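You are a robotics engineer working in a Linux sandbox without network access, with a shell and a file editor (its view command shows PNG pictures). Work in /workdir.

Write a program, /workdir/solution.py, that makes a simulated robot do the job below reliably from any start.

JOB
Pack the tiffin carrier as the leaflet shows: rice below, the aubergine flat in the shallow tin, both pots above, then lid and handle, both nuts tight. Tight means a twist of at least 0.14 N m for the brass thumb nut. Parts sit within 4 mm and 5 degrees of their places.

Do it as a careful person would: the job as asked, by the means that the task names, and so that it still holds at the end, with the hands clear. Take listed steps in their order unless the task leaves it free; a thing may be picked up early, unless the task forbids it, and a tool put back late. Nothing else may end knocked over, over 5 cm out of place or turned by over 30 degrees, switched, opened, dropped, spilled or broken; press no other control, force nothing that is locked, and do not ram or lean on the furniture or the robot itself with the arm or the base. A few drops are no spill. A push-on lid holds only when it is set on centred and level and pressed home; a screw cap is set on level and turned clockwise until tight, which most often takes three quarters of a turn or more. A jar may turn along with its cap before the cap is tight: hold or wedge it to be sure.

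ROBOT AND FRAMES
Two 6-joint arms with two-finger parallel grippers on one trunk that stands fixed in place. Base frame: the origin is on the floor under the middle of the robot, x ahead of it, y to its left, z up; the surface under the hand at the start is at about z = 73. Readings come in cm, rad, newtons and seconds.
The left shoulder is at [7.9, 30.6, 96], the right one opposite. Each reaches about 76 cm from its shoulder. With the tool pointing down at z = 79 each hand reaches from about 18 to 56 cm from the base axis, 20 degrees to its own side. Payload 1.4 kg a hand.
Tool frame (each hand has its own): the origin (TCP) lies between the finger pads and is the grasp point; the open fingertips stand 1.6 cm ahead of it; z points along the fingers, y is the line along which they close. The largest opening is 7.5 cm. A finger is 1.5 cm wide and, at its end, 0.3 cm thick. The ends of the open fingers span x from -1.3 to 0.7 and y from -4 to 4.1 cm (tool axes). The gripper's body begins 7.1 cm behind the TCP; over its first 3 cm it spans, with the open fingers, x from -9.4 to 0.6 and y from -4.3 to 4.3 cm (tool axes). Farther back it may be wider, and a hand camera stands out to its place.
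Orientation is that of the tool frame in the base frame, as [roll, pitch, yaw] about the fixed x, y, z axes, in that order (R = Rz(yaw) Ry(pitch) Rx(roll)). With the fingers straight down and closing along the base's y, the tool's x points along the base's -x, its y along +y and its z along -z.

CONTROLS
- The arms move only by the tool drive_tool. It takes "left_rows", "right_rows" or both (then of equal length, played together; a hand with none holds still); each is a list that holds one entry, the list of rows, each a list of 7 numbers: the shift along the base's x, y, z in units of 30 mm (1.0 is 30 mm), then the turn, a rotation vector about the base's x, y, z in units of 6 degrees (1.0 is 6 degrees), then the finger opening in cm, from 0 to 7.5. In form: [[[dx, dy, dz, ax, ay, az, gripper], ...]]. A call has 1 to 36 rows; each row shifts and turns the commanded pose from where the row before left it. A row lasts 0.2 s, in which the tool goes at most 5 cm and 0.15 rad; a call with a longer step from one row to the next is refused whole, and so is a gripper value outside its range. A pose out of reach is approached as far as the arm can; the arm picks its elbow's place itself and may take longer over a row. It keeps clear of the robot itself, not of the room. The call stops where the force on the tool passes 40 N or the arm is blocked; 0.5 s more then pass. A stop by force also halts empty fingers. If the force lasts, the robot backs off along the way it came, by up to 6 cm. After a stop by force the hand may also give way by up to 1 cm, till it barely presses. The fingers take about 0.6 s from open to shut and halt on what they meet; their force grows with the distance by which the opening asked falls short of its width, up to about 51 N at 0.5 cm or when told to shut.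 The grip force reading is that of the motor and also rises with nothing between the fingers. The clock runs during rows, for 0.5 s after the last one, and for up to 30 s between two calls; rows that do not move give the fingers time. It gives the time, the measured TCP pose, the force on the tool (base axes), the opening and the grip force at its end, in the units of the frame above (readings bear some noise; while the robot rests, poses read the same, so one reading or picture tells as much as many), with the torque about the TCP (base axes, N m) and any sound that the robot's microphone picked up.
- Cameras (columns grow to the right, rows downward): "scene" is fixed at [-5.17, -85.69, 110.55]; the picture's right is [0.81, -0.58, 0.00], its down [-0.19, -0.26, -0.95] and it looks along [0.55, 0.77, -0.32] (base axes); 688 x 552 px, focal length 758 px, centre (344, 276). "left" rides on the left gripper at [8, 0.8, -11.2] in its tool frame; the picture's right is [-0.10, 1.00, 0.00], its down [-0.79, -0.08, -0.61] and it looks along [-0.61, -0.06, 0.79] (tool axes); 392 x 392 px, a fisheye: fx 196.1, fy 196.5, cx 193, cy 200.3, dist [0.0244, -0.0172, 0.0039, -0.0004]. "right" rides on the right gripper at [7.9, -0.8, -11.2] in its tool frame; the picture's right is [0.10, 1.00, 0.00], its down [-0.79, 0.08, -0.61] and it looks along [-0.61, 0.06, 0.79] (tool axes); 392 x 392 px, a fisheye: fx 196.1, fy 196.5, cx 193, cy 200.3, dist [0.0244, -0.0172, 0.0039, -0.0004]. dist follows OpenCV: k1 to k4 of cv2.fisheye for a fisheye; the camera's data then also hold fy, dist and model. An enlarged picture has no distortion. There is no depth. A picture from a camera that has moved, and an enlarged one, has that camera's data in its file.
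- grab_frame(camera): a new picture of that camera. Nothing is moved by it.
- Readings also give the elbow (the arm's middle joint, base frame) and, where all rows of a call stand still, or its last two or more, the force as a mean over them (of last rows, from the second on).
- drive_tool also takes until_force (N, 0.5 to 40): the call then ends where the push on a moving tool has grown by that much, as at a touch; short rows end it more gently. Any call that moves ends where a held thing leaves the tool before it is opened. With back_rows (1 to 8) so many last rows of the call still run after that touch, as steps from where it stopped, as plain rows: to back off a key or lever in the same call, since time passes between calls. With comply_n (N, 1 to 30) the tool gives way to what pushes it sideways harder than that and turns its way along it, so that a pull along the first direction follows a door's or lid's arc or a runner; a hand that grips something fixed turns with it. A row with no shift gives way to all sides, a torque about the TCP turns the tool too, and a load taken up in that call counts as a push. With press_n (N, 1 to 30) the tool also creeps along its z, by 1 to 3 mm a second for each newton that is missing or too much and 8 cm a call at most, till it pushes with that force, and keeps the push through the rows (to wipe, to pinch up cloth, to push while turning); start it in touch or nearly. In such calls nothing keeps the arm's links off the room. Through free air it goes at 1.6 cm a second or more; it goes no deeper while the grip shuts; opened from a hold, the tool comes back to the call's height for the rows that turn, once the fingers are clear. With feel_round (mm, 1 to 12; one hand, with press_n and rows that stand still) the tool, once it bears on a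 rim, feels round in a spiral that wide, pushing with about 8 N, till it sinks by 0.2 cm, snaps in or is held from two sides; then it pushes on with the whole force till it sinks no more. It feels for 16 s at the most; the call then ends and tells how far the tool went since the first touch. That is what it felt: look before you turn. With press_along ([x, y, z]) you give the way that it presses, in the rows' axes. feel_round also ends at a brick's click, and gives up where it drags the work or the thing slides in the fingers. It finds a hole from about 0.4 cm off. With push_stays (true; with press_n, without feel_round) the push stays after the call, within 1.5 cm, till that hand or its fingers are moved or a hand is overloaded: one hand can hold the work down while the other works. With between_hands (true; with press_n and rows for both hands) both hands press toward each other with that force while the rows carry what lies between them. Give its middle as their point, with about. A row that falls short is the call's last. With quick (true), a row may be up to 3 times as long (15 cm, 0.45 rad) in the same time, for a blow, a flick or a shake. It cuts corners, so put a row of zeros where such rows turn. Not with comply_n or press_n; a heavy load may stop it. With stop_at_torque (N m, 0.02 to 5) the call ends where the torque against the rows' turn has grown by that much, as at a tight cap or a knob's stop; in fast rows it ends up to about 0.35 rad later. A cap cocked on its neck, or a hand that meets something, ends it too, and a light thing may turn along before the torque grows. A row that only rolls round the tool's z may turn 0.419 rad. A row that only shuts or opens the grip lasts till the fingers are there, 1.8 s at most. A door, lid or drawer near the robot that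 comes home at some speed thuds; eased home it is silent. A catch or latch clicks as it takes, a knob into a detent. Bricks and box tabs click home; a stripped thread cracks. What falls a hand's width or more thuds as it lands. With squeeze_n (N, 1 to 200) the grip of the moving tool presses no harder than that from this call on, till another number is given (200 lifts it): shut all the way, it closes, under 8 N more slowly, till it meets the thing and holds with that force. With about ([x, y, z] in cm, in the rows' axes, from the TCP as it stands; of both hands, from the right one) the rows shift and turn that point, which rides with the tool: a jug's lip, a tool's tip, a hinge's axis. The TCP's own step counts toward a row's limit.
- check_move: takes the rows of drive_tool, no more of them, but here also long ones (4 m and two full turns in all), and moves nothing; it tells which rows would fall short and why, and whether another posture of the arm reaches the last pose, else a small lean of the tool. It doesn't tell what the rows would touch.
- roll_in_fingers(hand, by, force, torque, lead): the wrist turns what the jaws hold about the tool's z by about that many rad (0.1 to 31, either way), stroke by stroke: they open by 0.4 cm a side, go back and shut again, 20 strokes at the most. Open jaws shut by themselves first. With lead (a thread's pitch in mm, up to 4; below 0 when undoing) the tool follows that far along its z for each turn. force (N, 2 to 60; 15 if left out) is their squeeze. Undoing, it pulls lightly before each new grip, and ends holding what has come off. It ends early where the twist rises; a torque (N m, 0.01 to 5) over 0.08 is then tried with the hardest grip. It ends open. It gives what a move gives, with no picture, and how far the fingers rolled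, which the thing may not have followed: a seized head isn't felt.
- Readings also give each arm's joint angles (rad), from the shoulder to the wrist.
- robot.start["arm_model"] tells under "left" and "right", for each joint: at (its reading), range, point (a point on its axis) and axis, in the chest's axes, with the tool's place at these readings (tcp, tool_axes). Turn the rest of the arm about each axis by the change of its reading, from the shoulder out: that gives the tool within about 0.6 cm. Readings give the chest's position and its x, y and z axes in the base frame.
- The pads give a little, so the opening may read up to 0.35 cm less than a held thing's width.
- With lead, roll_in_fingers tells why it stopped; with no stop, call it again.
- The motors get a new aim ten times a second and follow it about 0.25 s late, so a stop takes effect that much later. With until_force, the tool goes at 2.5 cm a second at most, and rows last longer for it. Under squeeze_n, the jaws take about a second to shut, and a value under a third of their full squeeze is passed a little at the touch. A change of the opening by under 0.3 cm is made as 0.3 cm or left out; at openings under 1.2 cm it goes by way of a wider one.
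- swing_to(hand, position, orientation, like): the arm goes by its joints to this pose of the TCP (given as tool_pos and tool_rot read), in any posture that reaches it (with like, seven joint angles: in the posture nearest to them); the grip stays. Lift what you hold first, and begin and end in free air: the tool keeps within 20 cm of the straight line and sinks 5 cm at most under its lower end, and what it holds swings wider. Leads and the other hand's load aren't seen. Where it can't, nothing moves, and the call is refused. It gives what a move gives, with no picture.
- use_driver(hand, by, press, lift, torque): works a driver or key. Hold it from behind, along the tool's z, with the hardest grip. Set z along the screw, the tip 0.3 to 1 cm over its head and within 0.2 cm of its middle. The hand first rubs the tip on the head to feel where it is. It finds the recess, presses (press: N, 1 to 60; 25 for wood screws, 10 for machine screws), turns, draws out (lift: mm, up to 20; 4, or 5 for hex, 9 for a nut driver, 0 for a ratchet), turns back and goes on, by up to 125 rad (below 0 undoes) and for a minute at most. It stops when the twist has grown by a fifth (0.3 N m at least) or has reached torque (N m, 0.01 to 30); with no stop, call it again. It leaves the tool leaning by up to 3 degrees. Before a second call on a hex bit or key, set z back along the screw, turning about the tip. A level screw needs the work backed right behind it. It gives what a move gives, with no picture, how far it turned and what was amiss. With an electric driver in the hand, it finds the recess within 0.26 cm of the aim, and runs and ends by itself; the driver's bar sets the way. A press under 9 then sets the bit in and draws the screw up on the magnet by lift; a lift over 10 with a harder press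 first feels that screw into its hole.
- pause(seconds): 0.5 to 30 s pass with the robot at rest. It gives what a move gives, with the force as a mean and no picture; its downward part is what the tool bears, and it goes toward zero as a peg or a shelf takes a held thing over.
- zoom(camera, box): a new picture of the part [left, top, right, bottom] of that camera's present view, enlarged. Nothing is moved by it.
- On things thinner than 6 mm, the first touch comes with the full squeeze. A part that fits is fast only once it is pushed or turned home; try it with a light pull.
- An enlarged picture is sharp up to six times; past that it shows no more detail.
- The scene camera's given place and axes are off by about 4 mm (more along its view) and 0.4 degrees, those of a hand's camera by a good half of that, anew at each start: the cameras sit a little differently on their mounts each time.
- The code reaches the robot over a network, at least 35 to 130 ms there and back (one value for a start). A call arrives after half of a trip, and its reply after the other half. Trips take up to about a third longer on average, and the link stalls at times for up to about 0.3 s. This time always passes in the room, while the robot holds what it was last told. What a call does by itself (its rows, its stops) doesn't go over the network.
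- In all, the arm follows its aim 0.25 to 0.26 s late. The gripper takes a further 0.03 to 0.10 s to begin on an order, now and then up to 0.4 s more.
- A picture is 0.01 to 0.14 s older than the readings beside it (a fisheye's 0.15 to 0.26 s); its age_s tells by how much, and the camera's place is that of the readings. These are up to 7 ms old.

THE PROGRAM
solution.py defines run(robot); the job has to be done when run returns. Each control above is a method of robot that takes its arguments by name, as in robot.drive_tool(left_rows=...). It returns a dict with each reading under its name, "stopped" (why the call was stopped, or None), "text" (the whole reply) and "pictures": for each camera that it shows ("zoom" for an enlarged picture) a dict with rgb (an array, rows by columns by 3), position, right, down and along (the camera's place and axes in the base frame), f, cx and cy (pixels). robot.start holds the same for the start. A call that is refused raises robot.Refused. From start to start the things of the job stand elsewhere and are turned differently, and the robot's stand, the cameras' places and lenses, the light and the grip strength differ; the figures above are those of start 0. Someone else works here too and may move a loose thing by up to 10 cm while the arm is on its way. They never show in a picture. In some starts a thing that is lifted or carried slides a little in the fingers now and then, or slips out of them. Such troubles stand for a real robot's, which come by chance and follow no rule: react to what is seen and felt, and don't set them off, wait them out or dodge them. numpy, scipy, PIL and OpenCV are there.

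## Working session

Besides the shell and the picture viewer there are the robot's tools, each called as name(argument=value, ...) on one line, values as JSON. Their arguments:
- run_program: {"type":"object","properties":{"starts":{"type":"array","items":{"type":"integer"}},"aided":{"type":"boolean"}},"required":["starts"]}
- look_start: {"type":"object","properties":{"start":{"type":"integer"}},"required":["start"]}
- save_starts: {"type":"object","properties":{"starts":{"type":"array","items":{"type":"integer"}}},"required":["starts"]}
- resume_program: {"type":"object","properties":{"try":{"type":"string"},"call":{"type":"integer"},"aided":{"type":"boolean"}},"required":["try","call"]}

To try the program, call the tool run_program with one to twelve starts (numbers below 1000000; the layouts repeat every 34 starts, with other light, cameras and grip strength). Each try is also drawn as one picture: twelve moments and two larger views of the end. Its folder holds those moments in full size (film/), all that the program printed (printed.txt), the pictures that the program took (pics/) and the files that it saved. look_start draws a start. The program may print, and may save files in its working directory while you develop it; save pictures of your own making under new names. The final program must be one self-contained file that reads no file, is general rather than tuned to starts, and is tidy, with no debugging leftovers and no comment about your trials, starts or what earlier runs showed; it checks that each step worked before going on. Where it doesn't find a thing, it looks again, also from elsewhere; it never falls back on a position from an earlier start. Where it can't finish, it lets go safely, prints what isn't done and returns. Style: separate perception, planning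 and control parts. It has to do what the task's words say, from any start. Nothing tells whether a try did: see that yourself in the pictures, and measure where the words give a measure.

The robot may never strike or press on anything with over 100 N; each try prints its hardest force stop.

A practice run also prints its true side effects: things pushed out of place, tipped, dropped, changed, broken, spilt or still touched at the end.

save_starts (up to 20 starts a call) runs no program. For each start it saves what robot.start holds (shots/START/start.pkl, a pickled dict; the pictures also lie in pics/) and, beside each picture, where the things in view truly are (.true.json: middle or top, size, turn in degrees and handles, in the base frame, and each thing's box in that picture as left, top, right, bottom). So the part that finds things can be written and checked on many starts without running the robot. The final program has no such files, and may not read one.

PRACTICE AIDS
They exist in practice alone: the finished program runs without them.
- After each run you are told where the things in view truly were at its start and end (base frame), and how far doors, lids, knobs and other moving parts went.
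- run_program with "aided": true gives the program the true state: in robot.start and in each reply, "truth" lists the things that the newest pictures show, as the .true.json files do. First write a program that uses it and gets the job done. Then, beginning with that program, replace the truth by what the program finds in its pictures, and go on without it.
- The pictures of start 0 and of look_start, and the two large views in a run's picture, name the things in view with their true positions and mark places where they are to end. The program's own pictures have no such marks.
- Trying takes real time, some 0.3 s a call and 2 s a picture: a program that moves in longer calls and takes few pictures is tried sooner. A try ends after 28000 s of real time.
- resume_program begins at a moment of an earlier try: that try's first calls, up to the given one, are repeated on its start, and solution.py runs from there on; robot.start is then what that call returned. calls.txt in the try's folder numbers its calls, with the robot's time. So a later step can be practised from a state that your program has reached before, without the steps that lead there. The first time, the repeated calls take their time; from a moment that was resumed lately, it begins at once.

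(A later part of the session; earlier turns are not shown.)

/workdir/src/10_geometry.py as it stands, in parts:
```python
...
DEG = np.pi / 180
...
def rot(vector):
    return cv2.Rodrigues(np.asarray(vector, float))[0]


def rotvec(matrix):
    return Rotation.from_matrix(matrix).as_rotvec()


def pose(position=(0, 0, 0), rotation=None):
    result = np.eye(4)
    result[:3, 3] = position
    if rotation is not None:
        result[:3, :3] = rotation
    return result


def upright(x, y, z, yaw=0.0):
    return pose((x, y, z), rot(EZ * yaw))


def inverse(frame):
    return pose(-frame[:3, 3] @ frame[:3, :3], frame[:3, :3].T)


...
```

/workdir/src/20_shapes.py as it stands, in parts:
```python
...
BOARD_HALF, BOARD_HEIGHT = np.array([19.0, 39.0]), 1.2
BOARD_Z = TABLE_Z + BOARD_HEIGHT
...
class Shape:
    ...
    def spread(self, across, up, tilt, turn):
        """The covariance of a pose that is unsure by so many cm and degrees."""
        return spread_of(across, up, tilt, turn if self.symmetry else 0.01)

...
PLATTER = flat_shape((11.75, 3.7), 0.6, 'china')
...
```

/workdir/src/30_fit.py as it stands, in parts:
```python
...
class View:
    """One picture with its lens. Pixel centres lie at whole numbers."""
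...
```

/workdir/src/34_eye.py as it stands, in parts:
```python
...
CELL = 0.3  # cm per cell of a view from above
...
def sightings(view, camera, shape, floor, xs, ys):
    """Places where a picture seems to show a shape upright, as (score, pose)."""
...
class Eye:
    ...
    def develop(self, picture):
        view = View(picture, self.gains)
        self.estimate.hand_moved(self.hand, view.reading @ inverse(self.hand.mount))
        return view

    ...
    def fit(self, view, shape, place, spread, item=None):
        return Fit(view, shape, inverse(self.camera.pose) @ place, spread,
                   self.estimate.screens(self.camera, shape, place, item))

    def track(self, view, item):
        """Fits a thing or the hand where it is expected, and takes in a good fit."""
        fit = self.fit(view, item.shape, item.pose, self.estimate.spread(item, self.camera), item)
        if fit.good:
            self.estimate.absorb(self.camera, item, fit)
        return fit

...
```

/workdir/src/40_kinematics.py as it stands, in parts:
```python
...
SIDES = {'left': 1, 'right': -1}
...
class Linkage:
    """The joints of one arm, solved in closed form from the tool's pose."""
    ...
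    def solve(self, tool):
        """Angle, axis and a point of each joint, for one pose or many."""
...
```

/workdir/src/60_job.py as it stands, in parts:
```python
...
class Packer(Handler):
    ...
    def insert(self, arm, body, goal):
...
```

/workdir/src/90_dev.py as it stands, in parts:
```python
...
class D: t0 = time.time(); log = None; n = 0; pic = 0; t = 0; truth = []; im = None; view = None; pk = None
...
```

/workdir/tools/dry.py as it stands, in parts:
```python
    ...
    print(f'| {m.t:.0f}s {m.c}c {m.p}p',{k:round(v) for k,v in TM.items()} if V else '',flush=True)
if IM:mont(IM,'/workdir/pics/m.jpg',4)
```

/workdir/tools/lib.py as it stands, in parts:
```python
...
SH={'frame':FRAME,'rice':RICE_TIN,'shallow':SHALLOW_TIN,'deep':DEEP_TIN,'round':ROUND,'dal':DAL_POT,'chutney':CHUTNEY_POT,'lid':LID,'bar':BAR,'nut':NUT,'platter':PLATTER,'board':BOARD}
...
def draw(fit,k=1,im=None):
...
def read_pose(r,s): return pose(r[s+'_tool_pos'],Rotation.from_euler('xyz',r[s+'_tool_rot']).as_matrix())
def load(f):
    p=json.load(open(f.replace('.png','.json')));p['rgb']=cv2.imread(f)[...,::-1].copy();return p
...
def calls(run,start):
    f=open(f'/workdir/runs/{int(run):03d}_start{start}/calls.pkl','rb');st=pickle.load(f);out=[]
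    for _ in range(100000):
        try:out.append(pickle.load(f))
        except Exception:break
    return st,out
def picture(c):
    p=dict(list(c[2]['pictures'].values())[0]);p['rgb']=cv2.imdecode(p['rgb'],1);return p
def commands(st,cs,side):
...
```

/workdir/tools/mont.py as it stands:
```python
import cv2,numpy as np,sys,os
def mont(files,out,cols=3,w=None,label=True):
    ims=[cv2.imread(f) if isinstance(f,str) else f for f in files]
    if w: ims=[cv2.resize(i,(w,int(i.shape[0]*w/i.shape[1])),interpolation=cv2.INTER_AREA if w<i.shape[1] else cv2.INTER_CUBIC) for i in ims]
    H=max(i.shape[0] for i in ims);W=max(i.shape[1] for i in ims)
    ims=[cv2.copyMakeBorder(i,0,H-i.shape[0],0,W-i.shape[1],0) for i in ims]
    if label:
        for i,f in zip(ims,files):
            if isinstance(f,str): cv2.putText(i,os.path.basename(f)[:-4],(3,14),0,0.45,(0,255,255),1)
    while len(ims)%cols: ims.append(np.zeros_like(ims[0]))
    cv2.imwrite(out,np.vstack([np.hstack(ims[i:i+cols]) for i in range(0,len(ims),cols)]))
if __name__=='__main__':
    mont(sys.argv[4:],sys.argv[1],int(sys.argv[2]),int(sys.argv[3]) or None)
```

```bash
cd /workdir; cat > tools/t7.py <<'E'
from lib import *
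st,cs=calls(8,1)
side='left'
lk=Linkage(st['arm_model'][side],st['chest position'])
mount=inverse(read_pose(st,side))@View(st['pictures'][side]).reading
cm={i:T for i,T,_,_,_ in commands(st,cs,side)}
T=None
for i,(n,k,r) in enumerate(cs,1):
    if i in cm: T=cm[i]
    if not int(sys.argv[1])<=i<=int(sys.argv[2]): continue
    if side+'_tool_pos' in r: R=read_pose(r,side)
    elif k.get('camera')==side:
        p=list(r['pictures'].values())[0];ax=np.c_[p['right'],p['down'],p['along']];R=pose(p['position'],rot(rotvec(ax)))@inverse(mount)
    else: continue
    e=(lk.solve(T)[0]-lk.solve(R)[0])/DEG
    print(i,n[:5],len(k.get(side+'_rows',[[]])[0]),r.get('t'),'e',e.round(2),'q',(lk.solve(R)[0]/DEG).round(2),'dx',(T-R)[:3,3].round(2))
E
python3 tools/t7.py 123 160; python3 - <<'E'
import sys;sys.path.insert(0,'/workdir/tools')
from lib import *
st,cs=calls(8,1)
print(cs[123][2]['text']);print(cs[124][2]['text'][:600], list(cs[124][2]))
E
```

```text
123 drive 6 140.9 e [-0.11 -0.85 -0.17 -0.37 -0.56  0.38] q [-2.16 58.35 41.95 79.17 12.48 87.99] dx [0.5  0.06 0.8 ]
124 drive 24 146.5 e [-0.33 -0.66  0.48 -1.89 -0.54 -0.45] q [-36.21  17.16  69.25  91.72  13.42  85.2 ] dx [ 0.42 -0.37  0.2 ]
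125 grab_ 0 None e [-0.36 -0.5   0.25 -1.76 -0.37 -0.49] q [-36.18  16.99  69.49  91.59  13.25  85.24] dx [ 0.41 -0.45  0.21]
126 zoom 0 None e [-0.36 -0.5   0.23 -1.74 -0.37 -0.49] q [-36.18  16.99  69.51  91.57  13.25  85.24] dx [ 0.41 -0.45  0.22]
128 drive 4 148.4 e [-0.23 -0.33 -0.2  -1.25 -0.19 -0.4 ] q [-36.62  16.97  71.56  88.67  13.37  83.87] dx [ 0.42 -0.42  0.31]
129 drive 4 149.8 e [-0.13 -0.12  0.1  -1.6  -0.06 -0.09] q [-36.66  17.06  77.67  82.53  13.42  83.67] dx [ 0.47 -0.43  0.05]
130 grab_ 0 None e [-0.19  0.05 -0.13 -1.48  0.06 -0.11] q [-36.6   16.89  77.9   82.41  13.31  83.69] dx [ 0.47 -0.52  0.05]
131 zoom 0 None e [-0.17  0.05 -0.15 -1.43  0.06 -0.09] q [-36.62  16.89  77.92  82.36  13.31  83.67] dx [ 0.47 -0.51  0.06]
133 drive 4 151.6 e [-0.05 -0.12 -0.01 -1.28  0.03  0.06] q [-36.7   17.47  79.17  80.5   13.7   83.71] dx [ 0.43 -0.37  0.1 ]
134 drive 2 152.6 e [-0.09 -0.2  -0.32 -1.   -0.09  0.29] q [-36.54  17.39  79.64  80.36  13.73  83.66] dx [ 0.47 -0.39  0.28]
135 drive 2 153.6 e [-0.13 -0.31 -0.41 -0.74 -0.14  0.5 ] q [-36.54  17.44  79.43  80.37  13.65  83.67] dx [ 0.43 -0.37  0.39]
136 drive 2 154.5 e [-0.15 -0.41 -0.46 -0.53 -0.19  0.73] q [-36.56  17.42  79.38  80.43  13.65  83.65] dx [ 0.4  -0.34  0.46]
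137 drive 2 155.5 e [-0.05 -0.46 -0.14 -0.57 -0.23  0.74] q [-36.68  17.37  79.02  80.67  13.64  83.88] dx [ 0.34 -0.2   0.35]
138 drive 2 156.4 e [-0.09 -0.48 -0.02 -0.6  -0.31  0.56] q [-36.54  17.35  79.21  80.66  13.66  84.05] dx [ 0.28 -0.16  0.31]
139 drive 2 157.4 e [-0.05 -0.36 -0.25 -0.62 -0.34  0.42] q [-36.62  17.2   79.58  80.66  13.62  84.03] dx [ 0.39 -0.2   0.34]
140 grab_ 0 None e [-0.1  -0.27 -0.33 -0.63 -0.23  0.37] q [-36.57  17.11  79.65  80.66  13.51  84.08] dx [ 0.38 -0.27  0.32]
141 zoom 0 None e [-0.1  -0.26 -0.34 -0.62 -0.23  0.37] q [-36.57  17.11  79.66  80.65  13.51  84.07] dx [ 0.38 -0.27  0.32]
143 drive 2 158.8 e [-0.   -0.23 -0.07 -1.02 -0.24  0.32] q [-36.67  17.3   79.38  80.65  13.61  84.07] dx [ 0.45 -0.24  0.19]
144 drive 2 159.8 e [-0.07 -0.14  0.02 -1.31 -0.26  0.37] q [-36.51  17.26  79.57  80.53  13.61  83.95] dx [ 0.49 -0.32  0.1 ]
145 drive 2 160.8 e [-0.13 -0.03 -0.13 -1.35 -0.27  0.43] q [-36.51  17.26  79.83  80.28  13.61  83.96] dx [ 0.55 -0.4   0.11]
146 drive 2 161.7 e [-0.22  0.04 -0.32 -1.35 -0.41  0.34] q [-36.48  17.29  79.87  80.23  13.74  84.1 ] dx [ 0.6  -0.47  0.15]
147 drive 2 162.7 e [-0.09 -0.01 -0.59 -0.98 -0.41  0.35] q [-36.7   17.41  79.94  79.85  13.6   84.01] dx [ 0.63 -0.38  0.29]
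148 drive 2 163.6 e [-0.05 -0.05 -0.71 -0.6  -0.4   0.3 ] q [-36.62  17.42  79.8   79.83  13.59  84.06] dx [ 0.56 -0.3   0.37]
149 drive 2 164.6 e [-0.03 -0.09 -0.82 -0.21 -0.39  0.35] q [-36.59  17.42  79.78  79.83  13.58  83.96] dx [ 0.47 -0.22  0.43]
150 drive 7 166.5 e [-0.2   0.01  0.02 -1.49 -0.43  0.23] q [-36.43  17.7   81.62  78.3   13.64  84.09] dx [ 0.52 -0.38  0.01]
151 grab_ 0 None e [-0.22  0.08 -0.06 -1.49 -0.29  0.27] q [-36.41  17.63  81.7   78.3   13.5   84.05] dx [ 0.53 -0.45  0.01]
152 zoom 0 None e [-0.22  0.08 -0.06 -1.5  -0.29  0.28] q [-36.41  17.63  81.7   78.31  13.51  84.05] dx [ 0.53 -0.45  0.01]
154 drive 15 170.6 e [-0.11  0.05  0.11 -1.5  -0.4   0.38] q [-36.79  27.43  96.97  53.14  13.63  83.72] dx [ 0.5  -0.31 -0.05]
155 grab_ 0 None e [-0.15  0.17 -0.1  -1.42 -0.3   0.38] q [-36.75  27.31  97.18  53.06  13.53  83.72] dx [ 0.53 -0.4  -0.04]
156 zoom 0 None e [-0.15  0.18 -0.11 -1.41 -0.3   0.38] q [-36.75  27.3   97.18  53.05  13.53  83.72] dx [ 0.53 -0.4  -0.04]
158 drive 2 172.1 e [-0.08  0.11  0.03 -1.61 -0.48  0.42] q [-36.86  28.01  97.01  52.62  13.64  83.67] dx [ 0.59 -0.32 -0.05]
159 drive 4 173.4 e [-0.2   0.36  0.14 -2.13 -0.68  0.37] q [-36.7   28.47  97.51  51.71  13.64  83.74] dx [ 0.65 -0.38 -0.22]
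160 drive 2 174.6 e [-0.19  0.11  0.06 -1.09 -0.6   0.38] q [-36.71  28.72  97.59  50.67  13.57  83.72] dx [ 0.38 -0.2  -0.06]
t: 146.5
left_tool_pos: [34.79, 9.43, 98.21]
left_tool_rot: [3.128, 0.236, 1.017]
left_contact_force: [1.9, -0.9, -1.9]
left_mean force: [1.86, -0.88, -2.15]
left_wrist_torque: [0.11, 0.21, -0.03]
left_grip_width: 0.3
left_grip_force: 49.9
left_joint angles: [0.632, 0.298, 0.0, 1.45, 1.36, 1.337, -1.487]
left_elbow: [13.89, 24.22, 121.19]
right_tool_pos: [39.25, -29.3, 99.3]
right_tool_rot: [-3.114, 0.576, -2.102]
right_contact_force: [-0.3, -0.2, -1.0]
right_mean force: [-0.24, 0.23, -0.16]
right_wrist_torque: [-0.02, 0.0, 0.0]
right_grip_width: 7.49
right_grip_force: 0.0
right_joint angles: [-0.122, 0.04, 0.0, 1.756, 1.065, 1.061, -1.079]
right_elbow: [9.0, -30.41, 122.38]
left joints allow a turn about the tool's z of: [0.524, -3.665]
chest position: [-0.01, 0.01, 96.0]
chest axes: [[1.0, 0.0, 0.0], [0.0, 1.0, 0.0], [0.0, 0.0, 1.0]]
taken ['stopped', 'text', 'taken', 'truth', 'pictures']
```

```bash
cd /workdir; cat > tools/t8.py <<'E'
from lib import *
import matplotlib
E
python3 -c "import matplotlib" ; cat > tools/t8.py <<'E'
from lib import *
ims=[]
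for s in (1,12,26):
  st,cs=calls(8,s)
  for side in SIDES:
    lk=Linkage(st['arm_model'][side],st['chest position'])
    C=commands(st,cs,side);D=[]
    for (i0,T0,R0,_,r0),(i,T,R,rows,r) in zip(C,C[1:]):
        if len(rows)>6: continue
        dq=(lk.solve(R)[0]-lk.solve(R0)[0])/DEG;e=(lk.solve(T)[0]-lk.solve(R)[0])/DEG
        D.append((dq,e,rows[-1,6]==0))
    for j in range(6):
        im=np.full((200,200,3),255,'u1');cv2.line(im,(100,0),(100,200),(200,)*3);
        for y in (-1,0,1):cv2.line(im,(0,100-50*y),(200,100-50*y),(200,)*3)
        for dq,e,ld in D: cv2.circle(im,(int(100+90*np.tanh(dq[j]/1)),int(100-50*e[j])),1,(0,0,255) if ld else (0,0,0),-1)
        cv2.putText(im,f'{s}{side[0]} j{j+1}',(2,12),0,.4,(255,0,0));cv2.rectangle(im,(0,0),(199,199),0);ims.append(im)
mont(ims,'/workdir/pics/m.jpg',6)
E
python3 tools/t8.py
```

```text
Traceback (most recent call last):
  File "<string>", line 1, in <module>
    import matplotlib
ModuleNotFoundError: No module named 'matplotlib'
```

View /workdir/pics/m.jpg

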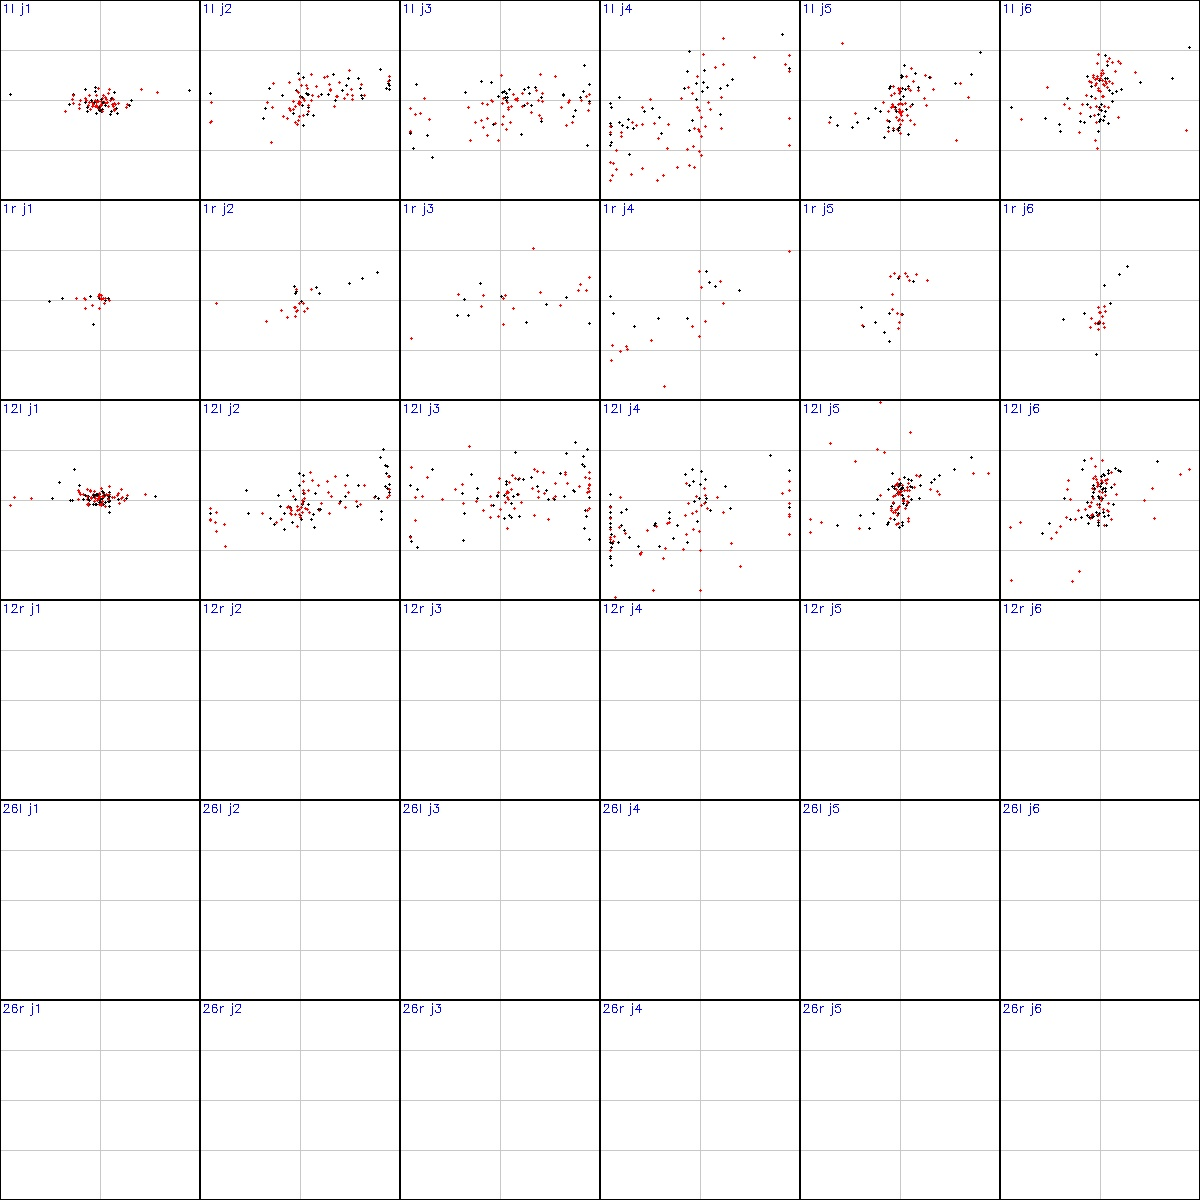

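```bash
cd /workdir; P=1 W=150 tools/lg 008 1 272 303; cd runs/008_start1/dbg; python3 /workdir/tools/mont.py /workdir/pics/m.jpg 3 480 130.jpg 134.jpg 135.jpg 136.jpg 138.jpg 139.jpg
```

```text
[c272 p131] confirm round [47. 45.8 75.1] t0 err[-.5 1. -.5] T0; settle(0.5) 1.04 .22; p131 roun 81 ; p132 boar 88 bar 70 roun 70 roun 86 roun 47 
[c275 p133] confirm round [47.2 45.7 75.1] t0 err[-.3 .9 -.5] T0; settle(0.15) .36 .13; settle(0.08) .06; grip left .0 -> 4.75 2.5
[c279 p133] INSERT round left [36.7 8.2 81.7] hd-29 ln11 room0.94; went left [36.7 8.2 94.6] hd-29 ln11 room0.47 off [.32 .01]; p133 roun 76 ; p134 boar 92 fram 69 bar 89 deep 60 roun 87 lid 72 ; p135 roun 87 fram 67 
[c283 p136] obs round rel [-.3 3.09 18.61] ax[1. .3] y74.6 TRUE [-.08 3.54 19.15] t1 y-14.0 F[39.9, 6.1, 82.8] -121.0 0; settle(0.2) .39 .18; settle(0.15) 3.57 .13; p136 fram 51 ; p137 boar 94 fram 71 deep 54 lid 88 roun 84 ; p138 roun 82 fram 61 
[c288 p139] obs round rel [.13 3.34 9.36] ax[-.5 -.5] y75.2 TRUE [.29 3.75 9.95] t0 y-14.0 F[39.9, 6.1, 82.8] -121.0 0; settle(0.07) .39 .21 .19 .12 .24 .10 .09 .09; p139 roun! 26v56p15 fram 75s24 ; p140 boar 93 fram 67 lid 86 roun! 37v70p0 ; p141 roun! 21v70p0 fram 70 
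[c299 p142] obs round rel [-.21 3.37 6.36] ax[-.6 .] y74.9 TRUE [.08 3.73 7.25] t30 y-13.0 F[39.9, 6.1, 82.8] -121.0 0; settle(0.12) .36 .17 .12 .10
[c303 p142] release round rel [-.03 3.14 5.48] ax[.3 -.] y74.9 ; p142 roun 46s11 fram 80s32 ; p143 boar 92 fram 70 deep 65 lid 74 roun 77 ; p144 roun 54 fram 74 
```

View /workdir/pics/m.jpg

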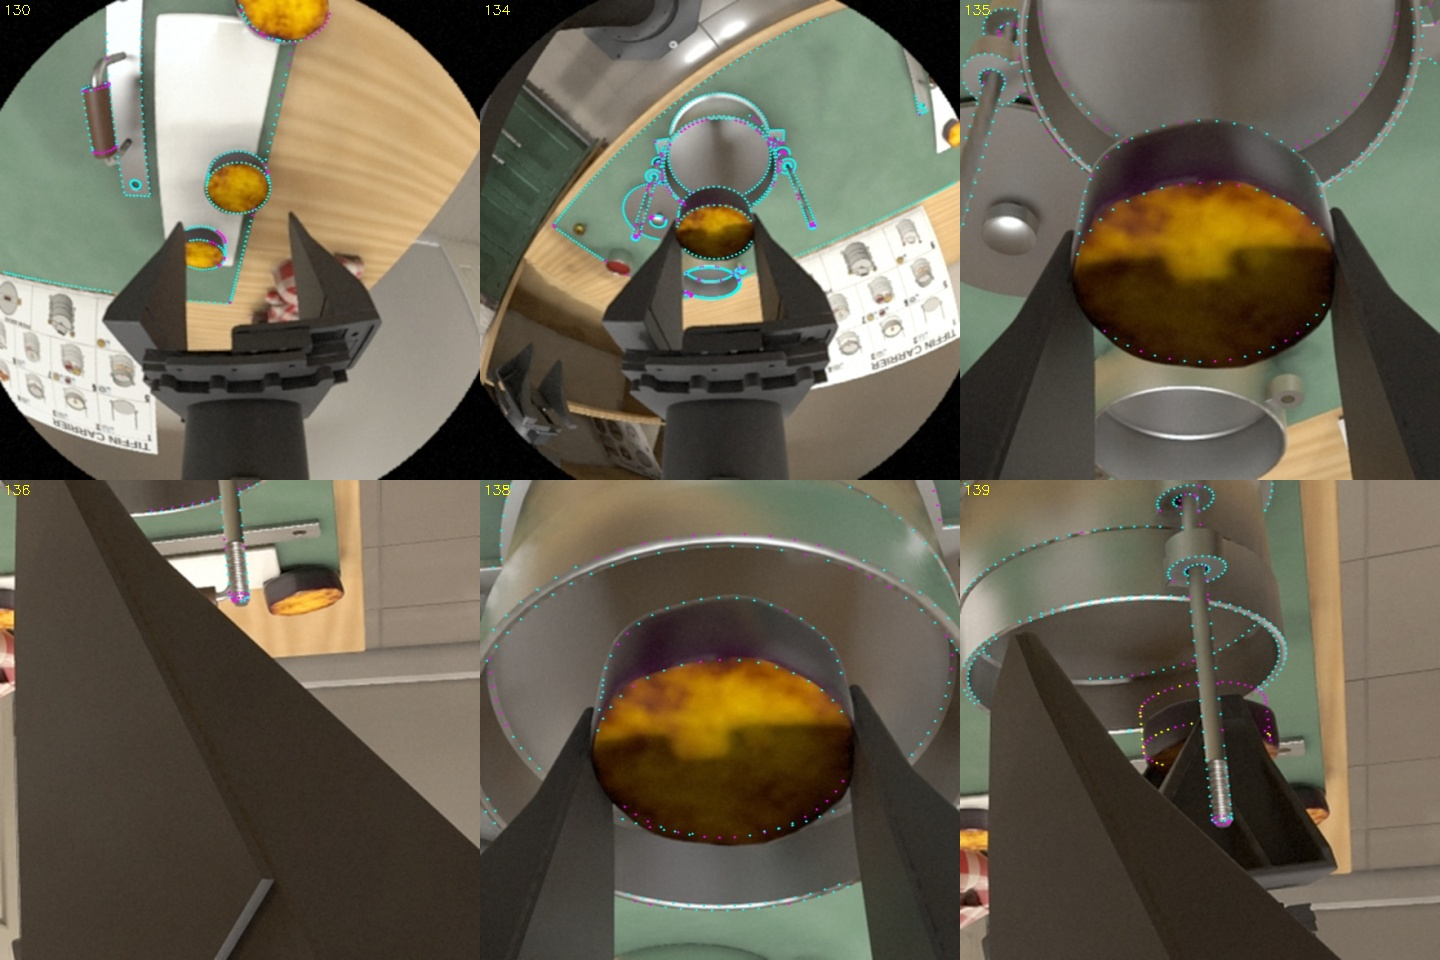

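```bash
cd /workdir; cat >> tools/lib.py <<'E'
class _U(pickle.Unpickler):
    def persistent_load(s, k): return None if k == 'robot' else globals()[k[1:]] if k[0] == 'G' else SH[k]
def state(run,start,call): return _U(open(f'/workdir/runs/{int(run):03d}_start{start}/state_{call}.pkl','rb')).load()
def states(run,start): return sorted(int(f.split('_')[-1][:-4]) for f in glob.glob(f'/workdir/runs/{int(run):03d}_start{start}/state_*.pkl'))
def pics(cs): return {k+1:c for k,c in enumerate([(*c,i+1) for i,c in enumerate(cs) if c[2].get('pictures')])}
def arm_of(pk,side): return next(a for a in pk.arms.values() if a.side==side)
E
cat > tools/t9.py <<'E'
from lib import *
ims=[]
for s in (0,1,12,26):
    st,cs=calls(8,s);PI=pics(cs)
    n=0
    for k,c in PI.items():
        if c[0]!='grab_frame' or c[1]['camera']!='left' or k<7: continue
        pk=state(8,s,states(8,s)[0]);e=arm_of(pk,'left').eye;v=e.view=e.develop(picture(c));est=pk.estimate
        e.track(v,est.board)
        T=c[2]['truth'];T=T['things'] if isinstance(T,dict) else T
        t=[t for t in T if 'platter' in t['name']]
        xs, ys = (np.arange(m - h - 14, m + h + 14, CELL) for m, h in zip(est.board.pose[:2, 3], BOARD_HALF))
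        L=sightings(v,e.camera.pose,PLATTER,BOARD_Z,xs,ys)
        pl=est.board.pose@upright(-3.5,34.2,1.2)
        f=e.fit(v,PLATTER,pl,PLATTER.spread(.4,.6,2,3))
        print(s,k,t and (t[0]['centre'],t[0]['size']),[(round(float(a),2),p[:2,3].round(0)) for a,p in L][:3],'fit',round(f.quality,2),round(f.painted,2),round(f.share,2))
        ims.append(draw(f,1.2));n+=1
        if n==2:break
mont(ims,'/workdir/pics/m.jpg',4)
E
python3 tools/t9.py
```

```text
0 7 ([37.8, 27.2, 74.5], [7.4, 23.5, 0.6]) [(0.72, array([38., 27.])), (0.57, array([67., -6.])), (0.52, array([ 26., -33.]))] fit 0.94 0.89 0.67
0 17 ([37.8, 27.2, 74.5], [7.4, 23.5, 0.6]) [(0.95, array([38., 28.])), (0.57, array([19., 23.])), (0.57, array([55., 35.]))] fit 0.95 0.94 0.86
1 7 ([47.8, 42.2, 74.5], [7.4, 23.5, 0.6]) [(0.9, array([48., 43.])), (0.52, array([74.,  8.])), (0.5, array([70., 25.]))] fit 0.92 1.0 0.83
1 18 ([47.8, 42.2, 74.5], [7.4, 23.5, 0.6]) [(0.63, array([ 29., -11.])), (0.6, array([63., 39.])), (0.51, array([48., 43.]))] fit 0.87 0.96 0.42
12 7 ([42.8, 37.2, 74.5], [7.4, 23.5, 0.6]) [(0.84, array([43., 37.])), (0.58, array([73., 10.])), (0.5, array([66., 26.]))] fit 0.92 0.98 0.67
12 22 ([42.8, 37.2, 74.5], [7.4, 23.5, 0.6]) [(0.92, array([43., 37.])), (0.66, array([18., 26.])), (0.58, array([ 64., -10.]))] fit 0.91 1.0 0.7
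26 7 ([38.1, 27.7, 74.5], [7.4, 23.5, 0.6]) [(0.9, array([38., 28.])), (0.64, array([68.,  1.])), (0.52, array([ 60., -43.]))] fit 0.94 1.0 0.31
26 17 ([38.1, 27.7, 74.5], [7.4, 23.5, 0.6]) [(0.97, array([38., 28.])), (0.66, array([18.,  8.])), (0.64, array([18., 23.]))] fit 0.93 0.91 0.46
```

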